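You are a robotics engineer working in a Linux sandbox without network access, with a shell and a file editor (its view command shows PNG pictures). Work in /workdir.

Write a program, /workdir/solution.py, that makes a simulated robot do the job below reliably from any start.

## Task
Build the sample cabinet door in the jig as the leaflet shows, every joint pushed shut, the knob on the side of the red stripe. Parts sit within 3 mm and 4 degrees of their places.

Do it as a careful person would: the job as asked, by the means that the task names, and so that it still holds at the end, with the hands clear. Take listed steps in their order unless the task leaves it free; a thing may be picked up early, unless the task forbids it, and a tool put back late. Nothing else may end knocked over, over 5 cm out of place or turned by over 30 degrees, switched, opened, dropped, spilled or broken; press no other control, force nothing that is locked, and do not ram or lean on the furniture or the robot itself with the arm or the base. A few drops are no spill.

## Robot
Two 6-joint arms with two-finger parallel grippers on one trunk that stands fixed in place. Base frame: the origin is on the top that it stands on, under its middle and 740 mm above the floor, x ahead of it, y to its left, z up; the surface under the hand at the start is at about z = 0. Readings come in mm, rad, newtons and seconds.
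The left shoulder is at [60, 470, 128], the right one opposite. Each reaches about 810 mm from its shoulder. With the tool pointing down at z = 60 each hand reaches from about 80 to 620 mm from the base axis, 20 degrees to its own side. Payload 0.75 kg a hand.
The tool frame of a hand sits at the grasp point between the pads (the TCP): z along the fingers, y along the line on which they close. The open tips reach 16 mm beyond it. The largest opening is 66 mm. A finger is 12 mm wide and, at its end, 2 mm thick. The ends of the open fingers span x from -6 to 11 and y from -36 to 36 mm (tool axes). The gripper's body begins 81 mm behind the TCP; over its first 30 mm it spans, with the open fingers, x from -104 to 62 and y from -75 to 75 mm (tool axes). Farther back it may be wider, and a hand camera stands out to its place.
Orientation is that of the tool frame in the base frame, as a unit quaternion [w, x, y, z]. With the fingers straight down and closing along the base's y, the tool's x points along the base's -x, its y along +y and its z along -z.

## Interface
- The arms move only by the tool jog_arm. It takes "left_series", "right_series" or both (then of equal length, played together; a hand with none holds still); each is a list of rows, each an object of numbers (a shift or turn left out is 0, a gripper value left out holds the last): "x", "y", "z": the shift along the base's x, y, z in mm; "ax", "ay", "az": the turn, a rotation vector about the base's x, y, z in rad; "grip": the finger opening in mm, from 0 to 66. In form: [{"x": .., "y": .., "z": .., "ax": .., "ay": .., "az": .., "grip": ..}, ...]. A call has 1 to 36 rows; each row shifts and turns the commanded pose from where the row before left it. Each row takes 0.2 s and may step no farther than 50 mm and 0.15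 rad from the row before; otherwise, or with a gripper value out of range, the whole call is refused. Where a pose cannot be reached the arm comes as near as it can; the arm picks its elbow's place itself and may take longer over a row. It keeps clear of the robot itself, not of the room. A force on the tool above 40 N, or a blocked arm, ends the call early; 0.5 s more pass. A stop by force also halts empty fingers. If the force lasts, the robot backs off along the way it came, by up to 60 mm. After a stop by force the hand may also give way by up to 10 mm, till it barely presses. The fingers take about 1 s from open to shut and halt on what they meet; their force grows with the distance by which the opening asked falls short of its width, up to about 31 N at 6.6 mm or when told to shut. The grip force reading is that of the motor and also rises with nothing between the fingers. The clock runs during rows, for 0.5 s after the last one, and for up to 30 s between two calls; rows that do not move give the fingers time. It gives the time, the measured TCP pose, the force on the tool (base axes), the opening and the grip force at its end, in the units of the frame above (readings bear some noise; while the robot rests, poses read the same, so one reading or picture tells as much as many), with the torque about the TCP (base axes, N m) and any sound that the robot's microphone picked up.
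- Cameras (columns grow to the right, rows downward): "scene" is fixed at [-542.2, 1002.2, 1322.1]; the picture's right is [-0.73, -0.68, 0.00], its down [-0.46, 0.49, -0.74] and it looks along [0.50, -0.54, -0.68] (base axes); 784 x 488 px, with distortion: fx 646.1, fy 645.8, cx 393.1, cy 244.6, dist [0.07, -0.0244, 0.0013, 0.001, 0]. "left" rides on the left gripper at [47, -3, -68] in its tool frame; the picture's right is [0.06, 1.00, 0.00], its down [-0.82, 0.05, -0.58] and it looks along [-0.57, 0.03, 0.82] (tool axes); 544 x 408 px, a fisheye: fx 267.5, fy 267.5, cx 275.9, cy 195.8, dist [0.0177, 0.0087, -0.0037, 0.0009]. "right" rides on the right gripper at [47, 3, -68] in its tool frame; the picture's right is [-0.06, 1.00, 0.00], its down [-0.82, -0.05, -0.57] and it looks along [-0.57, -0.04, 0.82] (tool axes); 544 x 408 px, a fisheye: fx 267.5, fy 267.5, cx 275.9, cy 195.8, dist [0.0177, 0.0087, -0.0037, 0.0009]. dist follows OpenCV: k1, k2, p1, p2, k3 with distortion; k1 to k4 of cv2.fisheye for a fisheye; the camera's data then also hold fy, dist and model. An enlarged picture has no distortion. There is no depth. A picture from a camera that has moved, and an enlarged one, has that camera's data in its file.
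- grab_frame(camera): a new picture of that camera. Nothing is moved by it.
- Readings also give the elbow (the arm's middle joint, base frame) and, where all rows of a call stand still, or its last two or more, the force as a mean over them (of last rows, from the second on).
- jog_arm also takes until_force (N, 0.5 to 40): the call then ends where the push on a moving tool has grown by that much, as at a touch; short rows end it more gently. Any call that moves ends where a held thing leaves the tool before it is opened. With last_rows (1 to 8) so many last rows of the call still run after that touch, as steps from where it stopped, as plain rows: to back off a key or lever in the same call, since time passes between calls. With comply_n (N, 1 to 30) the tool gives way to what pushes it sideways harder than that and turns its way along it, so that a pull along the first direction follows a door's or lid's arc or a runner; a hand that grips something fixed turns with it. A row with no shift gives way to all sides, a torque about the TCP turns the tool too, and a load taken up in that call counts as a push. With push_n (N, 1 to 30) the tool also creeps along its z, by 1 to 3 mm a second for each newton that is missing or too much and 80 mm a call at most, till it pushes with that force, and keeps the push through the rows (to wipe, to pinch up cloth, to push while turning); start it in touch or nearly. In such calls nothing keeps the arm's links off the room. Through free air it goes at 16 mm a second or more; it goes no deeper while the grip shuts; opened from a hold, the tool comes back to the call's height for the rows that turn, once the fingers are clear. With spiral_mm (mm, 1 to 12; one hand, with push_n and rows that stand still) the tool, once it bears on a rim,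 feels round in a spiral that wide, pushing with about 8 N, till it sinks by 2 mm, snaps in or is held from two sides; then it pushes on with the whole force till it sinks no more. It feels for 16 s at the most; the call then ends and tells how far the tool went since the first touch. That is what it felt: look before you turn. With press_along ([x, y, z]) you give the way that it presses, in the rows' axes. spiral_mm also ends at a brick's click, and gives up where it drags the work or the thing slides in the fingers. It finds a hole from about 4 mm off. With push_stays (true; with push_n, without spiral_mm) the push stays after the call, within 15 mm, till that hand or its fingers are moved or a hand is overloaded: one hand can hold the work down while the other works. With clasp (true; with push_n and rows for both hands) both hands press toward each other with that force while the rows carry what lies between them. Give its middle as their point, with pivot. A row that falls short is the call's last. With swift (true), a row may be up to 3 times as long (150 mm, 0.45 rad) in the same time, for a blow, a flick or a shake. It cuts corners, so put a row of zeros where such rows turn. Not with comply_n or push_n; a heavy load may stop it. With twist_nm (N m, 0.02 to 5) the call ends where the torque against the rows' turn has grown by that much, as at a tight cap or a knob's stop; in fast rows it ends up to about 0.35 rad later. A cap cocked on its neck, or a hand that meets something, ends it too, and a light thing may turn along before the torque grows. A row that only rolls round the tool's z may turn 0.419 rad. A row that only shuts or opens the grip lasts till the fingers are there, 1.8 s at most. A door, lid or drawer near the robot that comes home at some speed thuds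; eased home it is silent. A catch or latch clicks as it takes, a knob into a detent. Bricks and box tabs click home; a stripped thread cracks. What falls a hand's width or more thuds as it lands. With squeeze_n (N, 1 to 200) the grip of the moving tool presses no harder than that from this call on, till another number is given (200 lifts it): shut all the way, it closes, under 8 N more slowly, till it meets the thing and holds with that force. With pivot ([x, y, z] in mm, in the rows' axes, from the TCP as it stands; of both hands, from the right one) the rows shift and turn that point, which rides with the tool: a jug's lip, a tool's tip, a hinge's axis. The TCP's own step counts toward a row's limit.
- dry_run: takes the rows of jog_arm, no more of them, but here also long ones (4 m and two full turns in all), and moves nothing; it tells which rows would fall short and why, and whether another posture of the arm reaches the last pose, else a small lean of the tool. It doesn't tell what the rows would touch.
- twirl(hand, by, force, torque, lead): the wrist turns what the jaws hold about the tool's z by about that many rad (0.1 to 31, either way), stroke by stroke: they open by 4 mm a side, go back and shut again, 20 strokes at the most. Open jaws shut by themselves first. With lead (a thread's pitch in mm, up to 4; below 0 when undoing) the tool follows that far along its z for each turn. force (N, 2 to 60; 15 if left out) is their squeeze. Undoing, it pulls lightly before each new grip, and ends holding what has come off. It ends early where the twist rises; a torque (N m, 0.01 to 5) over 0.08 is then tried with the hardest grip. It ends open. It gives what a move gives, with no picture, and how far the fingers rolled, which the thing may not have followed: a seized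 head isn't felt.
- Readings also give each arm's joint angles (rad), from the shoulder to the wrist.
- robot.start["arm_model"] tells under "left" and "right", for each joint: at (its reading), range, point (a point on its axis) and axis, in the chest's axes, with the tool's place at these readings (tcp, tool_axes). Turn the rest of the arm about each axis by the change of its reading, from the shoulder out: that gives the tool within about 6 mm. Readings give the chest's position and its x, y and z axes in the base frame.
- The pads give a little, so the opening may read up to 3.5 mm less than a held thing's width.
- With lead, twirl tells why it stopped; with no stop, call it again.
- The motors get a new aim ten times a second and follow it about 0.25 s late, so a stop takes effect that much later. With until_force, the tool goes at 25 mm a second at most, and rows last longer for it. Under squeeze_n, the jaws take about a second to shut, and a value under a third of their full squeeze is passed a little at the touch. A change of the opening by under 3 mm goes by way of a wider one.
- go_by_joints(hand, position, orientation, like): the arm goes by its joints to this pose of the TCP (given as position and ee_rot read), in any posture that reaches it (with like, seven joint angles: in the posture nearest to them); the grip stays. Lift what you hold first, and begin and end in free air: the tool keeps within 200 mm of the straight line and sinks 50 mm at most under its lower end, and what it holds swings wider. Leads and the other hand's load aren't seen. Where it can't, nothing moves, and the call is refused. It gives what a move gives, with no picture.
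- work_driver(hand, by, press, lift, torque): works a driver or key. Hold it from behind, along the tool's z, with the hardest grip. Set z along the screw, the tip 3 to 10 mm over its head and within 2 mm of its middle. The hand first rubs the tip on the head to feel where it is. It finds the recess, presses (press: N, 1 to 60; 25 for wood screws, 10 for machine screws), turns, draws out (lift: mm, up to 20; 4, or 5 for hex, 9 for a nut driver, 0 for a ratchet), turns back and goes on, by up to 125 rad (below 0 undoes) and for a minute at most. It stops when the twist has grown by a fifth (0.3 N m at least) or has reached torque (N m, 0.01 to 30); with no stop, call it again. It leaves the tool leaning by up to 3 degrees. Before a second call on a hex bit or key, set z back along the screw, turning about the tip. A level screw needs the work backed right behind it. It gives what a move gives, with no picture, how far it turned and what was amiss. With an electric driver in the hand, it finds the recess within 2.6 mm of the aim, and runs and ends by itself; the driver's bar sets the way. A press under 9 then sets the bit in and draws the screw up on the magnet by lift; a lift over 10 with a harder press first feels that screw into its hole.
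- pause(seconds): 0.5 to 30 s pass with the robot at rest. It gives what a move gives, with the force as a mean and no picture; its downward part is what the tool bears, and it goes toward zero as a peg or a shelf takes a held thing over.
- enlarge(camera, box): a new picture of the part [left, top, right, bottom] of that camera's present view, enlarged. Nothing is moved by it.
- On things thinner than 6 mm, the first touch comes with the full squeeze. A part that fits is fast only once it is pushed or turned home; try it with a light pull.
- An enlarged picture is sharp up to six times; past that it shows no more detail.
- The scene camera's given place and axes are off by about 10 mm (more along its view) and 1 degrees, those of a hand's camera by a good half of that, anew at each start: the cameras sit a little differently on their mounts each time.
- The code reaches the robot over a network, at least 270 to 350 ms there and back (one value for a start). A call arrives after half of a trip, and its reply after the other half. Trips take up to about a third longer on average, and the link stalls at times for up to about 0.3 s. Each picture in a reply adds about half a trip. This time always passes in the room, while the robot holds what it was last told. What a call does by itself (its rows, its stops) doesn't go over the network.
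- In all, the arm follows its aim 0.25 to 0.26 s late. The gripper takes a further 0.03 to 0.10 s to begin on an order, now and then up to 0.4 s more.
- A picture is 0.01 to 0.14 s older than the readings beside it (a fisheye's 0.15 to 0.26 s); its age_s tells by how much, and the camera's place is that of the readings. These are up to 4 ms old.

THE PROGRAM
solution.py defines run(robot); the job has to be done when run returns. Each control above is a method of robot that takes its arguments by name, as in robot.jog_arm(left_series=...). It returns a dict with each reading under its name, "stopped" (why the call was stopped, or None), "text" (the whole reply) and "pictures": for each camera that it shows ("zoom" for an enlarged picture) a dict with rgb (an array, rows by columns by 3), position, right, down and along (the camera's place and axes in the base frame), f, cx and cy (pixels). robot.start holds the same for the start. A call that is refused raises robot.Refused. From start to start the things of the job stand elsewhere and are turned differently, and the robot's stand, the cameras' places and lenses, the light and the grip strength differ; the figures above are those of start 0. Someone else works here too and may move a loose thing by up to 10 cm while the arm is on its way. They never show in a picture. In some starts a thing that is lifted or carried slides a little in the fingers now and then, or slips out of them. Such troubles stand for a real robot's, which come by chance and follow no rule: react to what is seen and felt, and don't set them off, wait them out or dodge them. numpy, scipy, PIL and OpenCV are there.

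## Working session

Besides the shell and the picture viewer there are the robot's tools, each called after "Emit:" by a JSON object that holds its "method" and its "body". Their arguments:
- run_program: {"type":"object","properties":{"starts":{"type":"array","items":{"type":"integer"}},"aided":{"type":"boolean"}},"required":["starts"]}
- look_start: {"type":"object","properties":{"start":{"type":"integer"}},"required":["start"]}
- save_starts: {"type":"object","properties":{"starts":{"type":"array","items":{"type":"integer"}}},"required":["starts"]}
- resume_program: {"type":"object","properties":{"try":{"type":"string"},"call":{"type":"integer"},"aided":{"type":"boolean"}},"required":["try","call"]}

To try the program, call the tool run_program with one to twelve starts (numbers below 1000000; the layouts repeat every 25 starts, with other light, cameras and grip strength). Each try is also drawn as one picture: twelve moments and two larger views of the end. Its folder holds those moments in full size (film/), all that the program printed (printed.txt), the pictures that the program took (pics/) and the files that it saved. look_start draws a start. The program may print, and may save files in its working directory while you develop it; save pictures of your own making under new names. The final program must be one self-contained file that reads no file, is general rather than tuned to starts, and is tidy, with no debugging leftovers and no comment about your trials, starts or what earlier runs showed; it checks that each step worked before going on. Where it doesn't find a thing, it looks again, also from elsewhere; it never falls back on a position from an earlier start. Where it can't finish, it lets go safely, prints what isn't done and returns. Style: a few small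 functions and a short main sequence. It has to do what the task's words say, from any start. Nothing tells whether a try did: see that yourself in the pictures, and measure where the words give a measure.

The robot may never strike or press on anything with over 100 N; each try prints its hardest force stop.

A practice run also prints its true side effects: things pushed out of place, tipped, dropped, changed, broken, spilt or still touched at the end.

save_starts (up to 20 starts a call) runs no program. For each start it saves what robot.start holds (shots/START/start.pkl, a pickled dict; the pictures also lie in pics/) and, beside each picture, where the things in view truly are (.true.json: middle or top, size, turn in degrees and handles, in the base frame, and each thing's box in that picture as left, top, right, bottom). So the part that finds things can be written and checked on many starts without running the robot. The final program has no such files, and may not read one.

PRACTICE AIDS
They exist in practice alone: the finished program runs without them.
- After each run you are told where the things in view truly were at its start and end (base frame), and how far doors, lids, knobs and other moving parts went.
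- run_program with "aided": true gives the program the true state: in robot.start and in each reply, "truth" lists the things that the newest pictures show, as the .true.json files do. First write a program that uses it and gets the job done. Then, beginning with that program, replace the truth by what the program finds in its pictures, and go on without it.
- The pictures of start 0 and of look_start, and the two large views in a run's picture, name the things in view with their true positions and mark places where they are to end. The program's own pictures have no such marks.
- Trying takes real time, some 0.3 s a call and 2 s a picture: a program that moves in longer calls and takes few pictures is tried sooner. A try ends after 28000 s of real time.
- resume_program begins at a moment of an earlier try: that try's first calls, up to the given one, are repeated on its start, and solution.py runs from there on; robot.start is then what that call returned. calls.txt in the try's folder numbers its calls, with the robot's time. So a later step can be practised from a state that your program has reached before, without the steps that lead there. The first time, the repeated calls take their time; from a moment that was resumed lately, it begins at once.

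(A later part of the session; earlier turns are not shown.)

View /workdir/tmp/v.png

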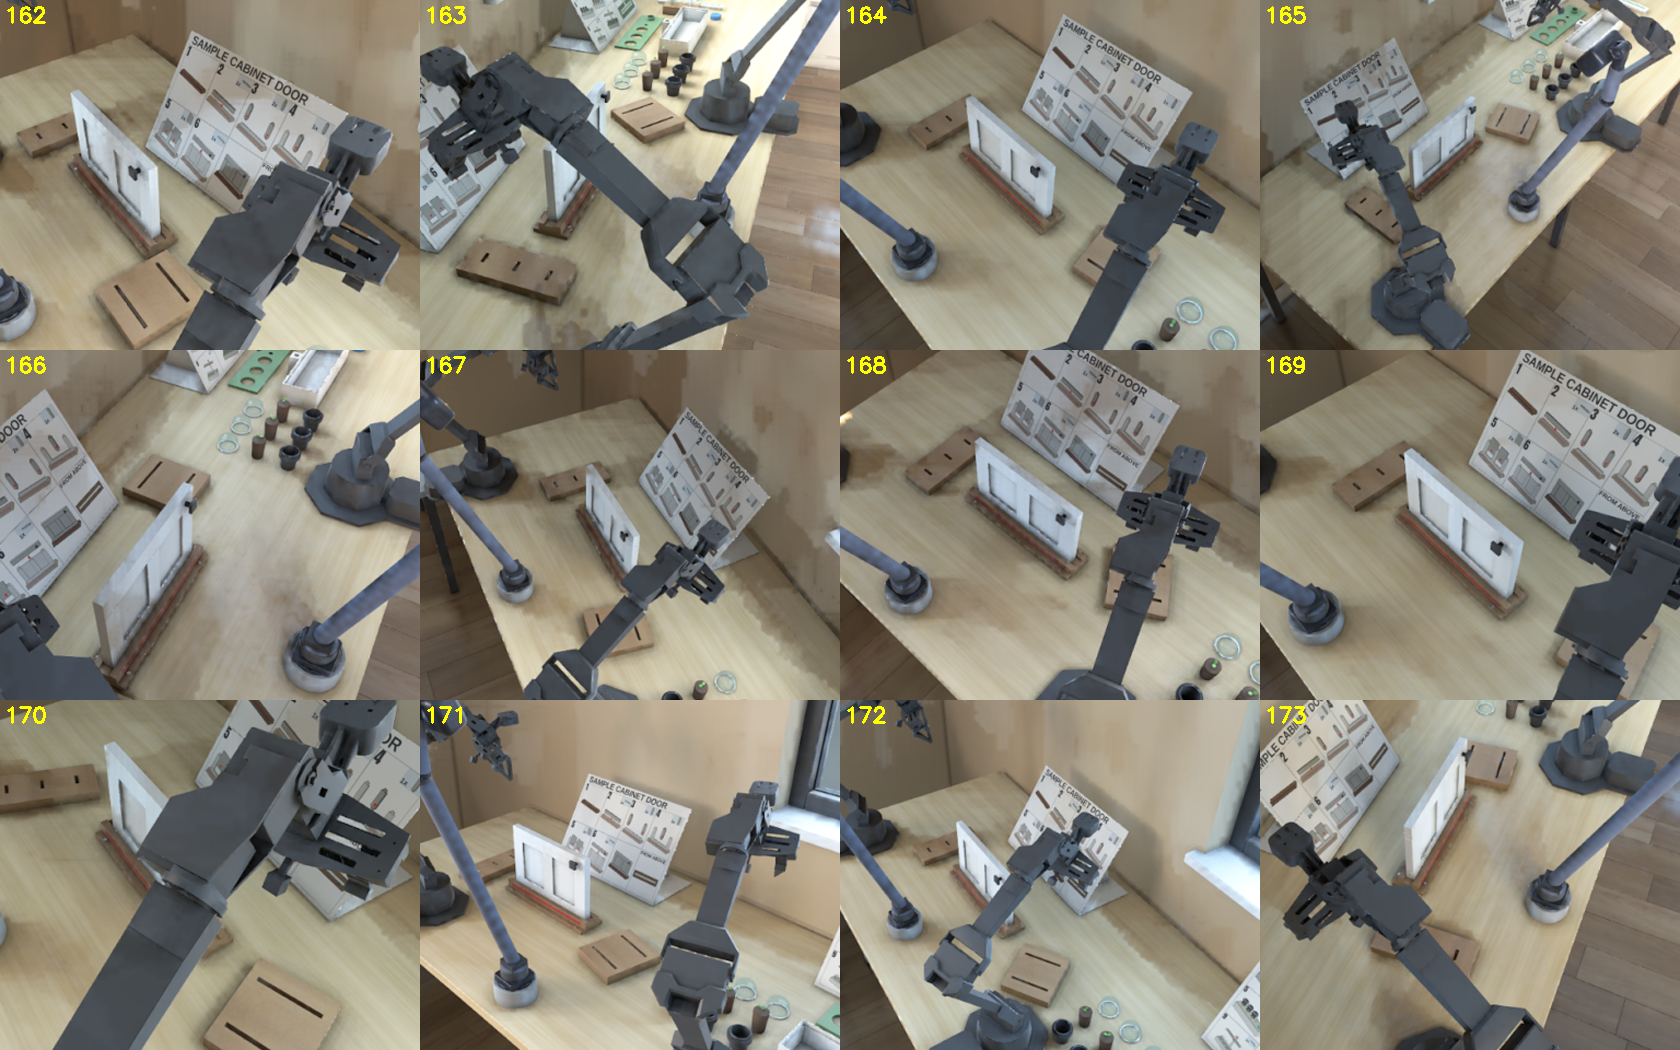

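Emit:
{"method": "run_program", "body": {"starts": [174]}}

```text
start 174: the program ran to its end; ended at 1644 s after 704 calls; force stops 0; side effects: none; picture: runs/026_start174/film.png
truly, at the start (base frame, mm): plain stile middle [435.0, -113.0, 20.0], turned -94.0 degrees; knob stile middle [139.0, -55.0, 20.0], turned 91.0 degrees; end rail middle [556.0, 247.0, 10.0], turned 1.0 degrees; end rail middle [364.0, 31.0, 32.0], turned -105.0 degrees; middle rail middle [433.0, 319.0, 10.0], turned 59.0 degrees; door panel middle [212.0, -381.0, 72.0], turned -69.0 degrees; door panel middle [291.0, -351.0, 72.0], turned -69.0 degrees; rail holder middle [325.0, 220.0, 12.0], turned -90.0 degrees; door leaflet middle [614.0, -70.0, 133.0], turned -90.0 degrees; panel holder middle [251.0, -367.0, 13.0], turned -69.0 degrees; dome middle [385.0, -589.0, 18.0], turned 180.0 degrees; seedling plug middle [305.0, -589.0, 33.0], turned 10.0 degrees
truly, at the end (base frame, mm): plain stile middle [310.0, -70.0, 32.0], turned 90.0 degrees; knob stile middle [301.0, -70.0, 192.0], turned -90.0 degrees; end rail middle [310.0, 60.0, 112.0], turned -91.0 degrees; end rail middle [310.0, -200.0, 112.0], turned 90.0 degrees; middle rail middle [310.0, -70.0, 112.0], turned 90.0 degrees; door panel middle [310.0, -5.0, 112.0], turned 90.0 degrees; door panel middle [310.0, -135.0, 112.0], turned 90.0 degrees; panel holder middle [251.0, -367.0, 13.0], turned -69.0 degrees; seedling plug middle [305.0, -589.0, 33.0], turned 10.0 degrees; plant basket middle [225.0, -589.0, 25.0], turned -90.0 degrees; rail holder middle [325.0, 220.0, 12.0], turned -90.0 degrees; dome middle [385.0, -589.0, 18.0], turned 180.0 degrees; seedling plug middle [305.0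, -672.0, 33.0], turned -40.0 degrees; plant basket middle [225.0, -672.0, 25.0], turned -90.0 degrees
The door is built.
```

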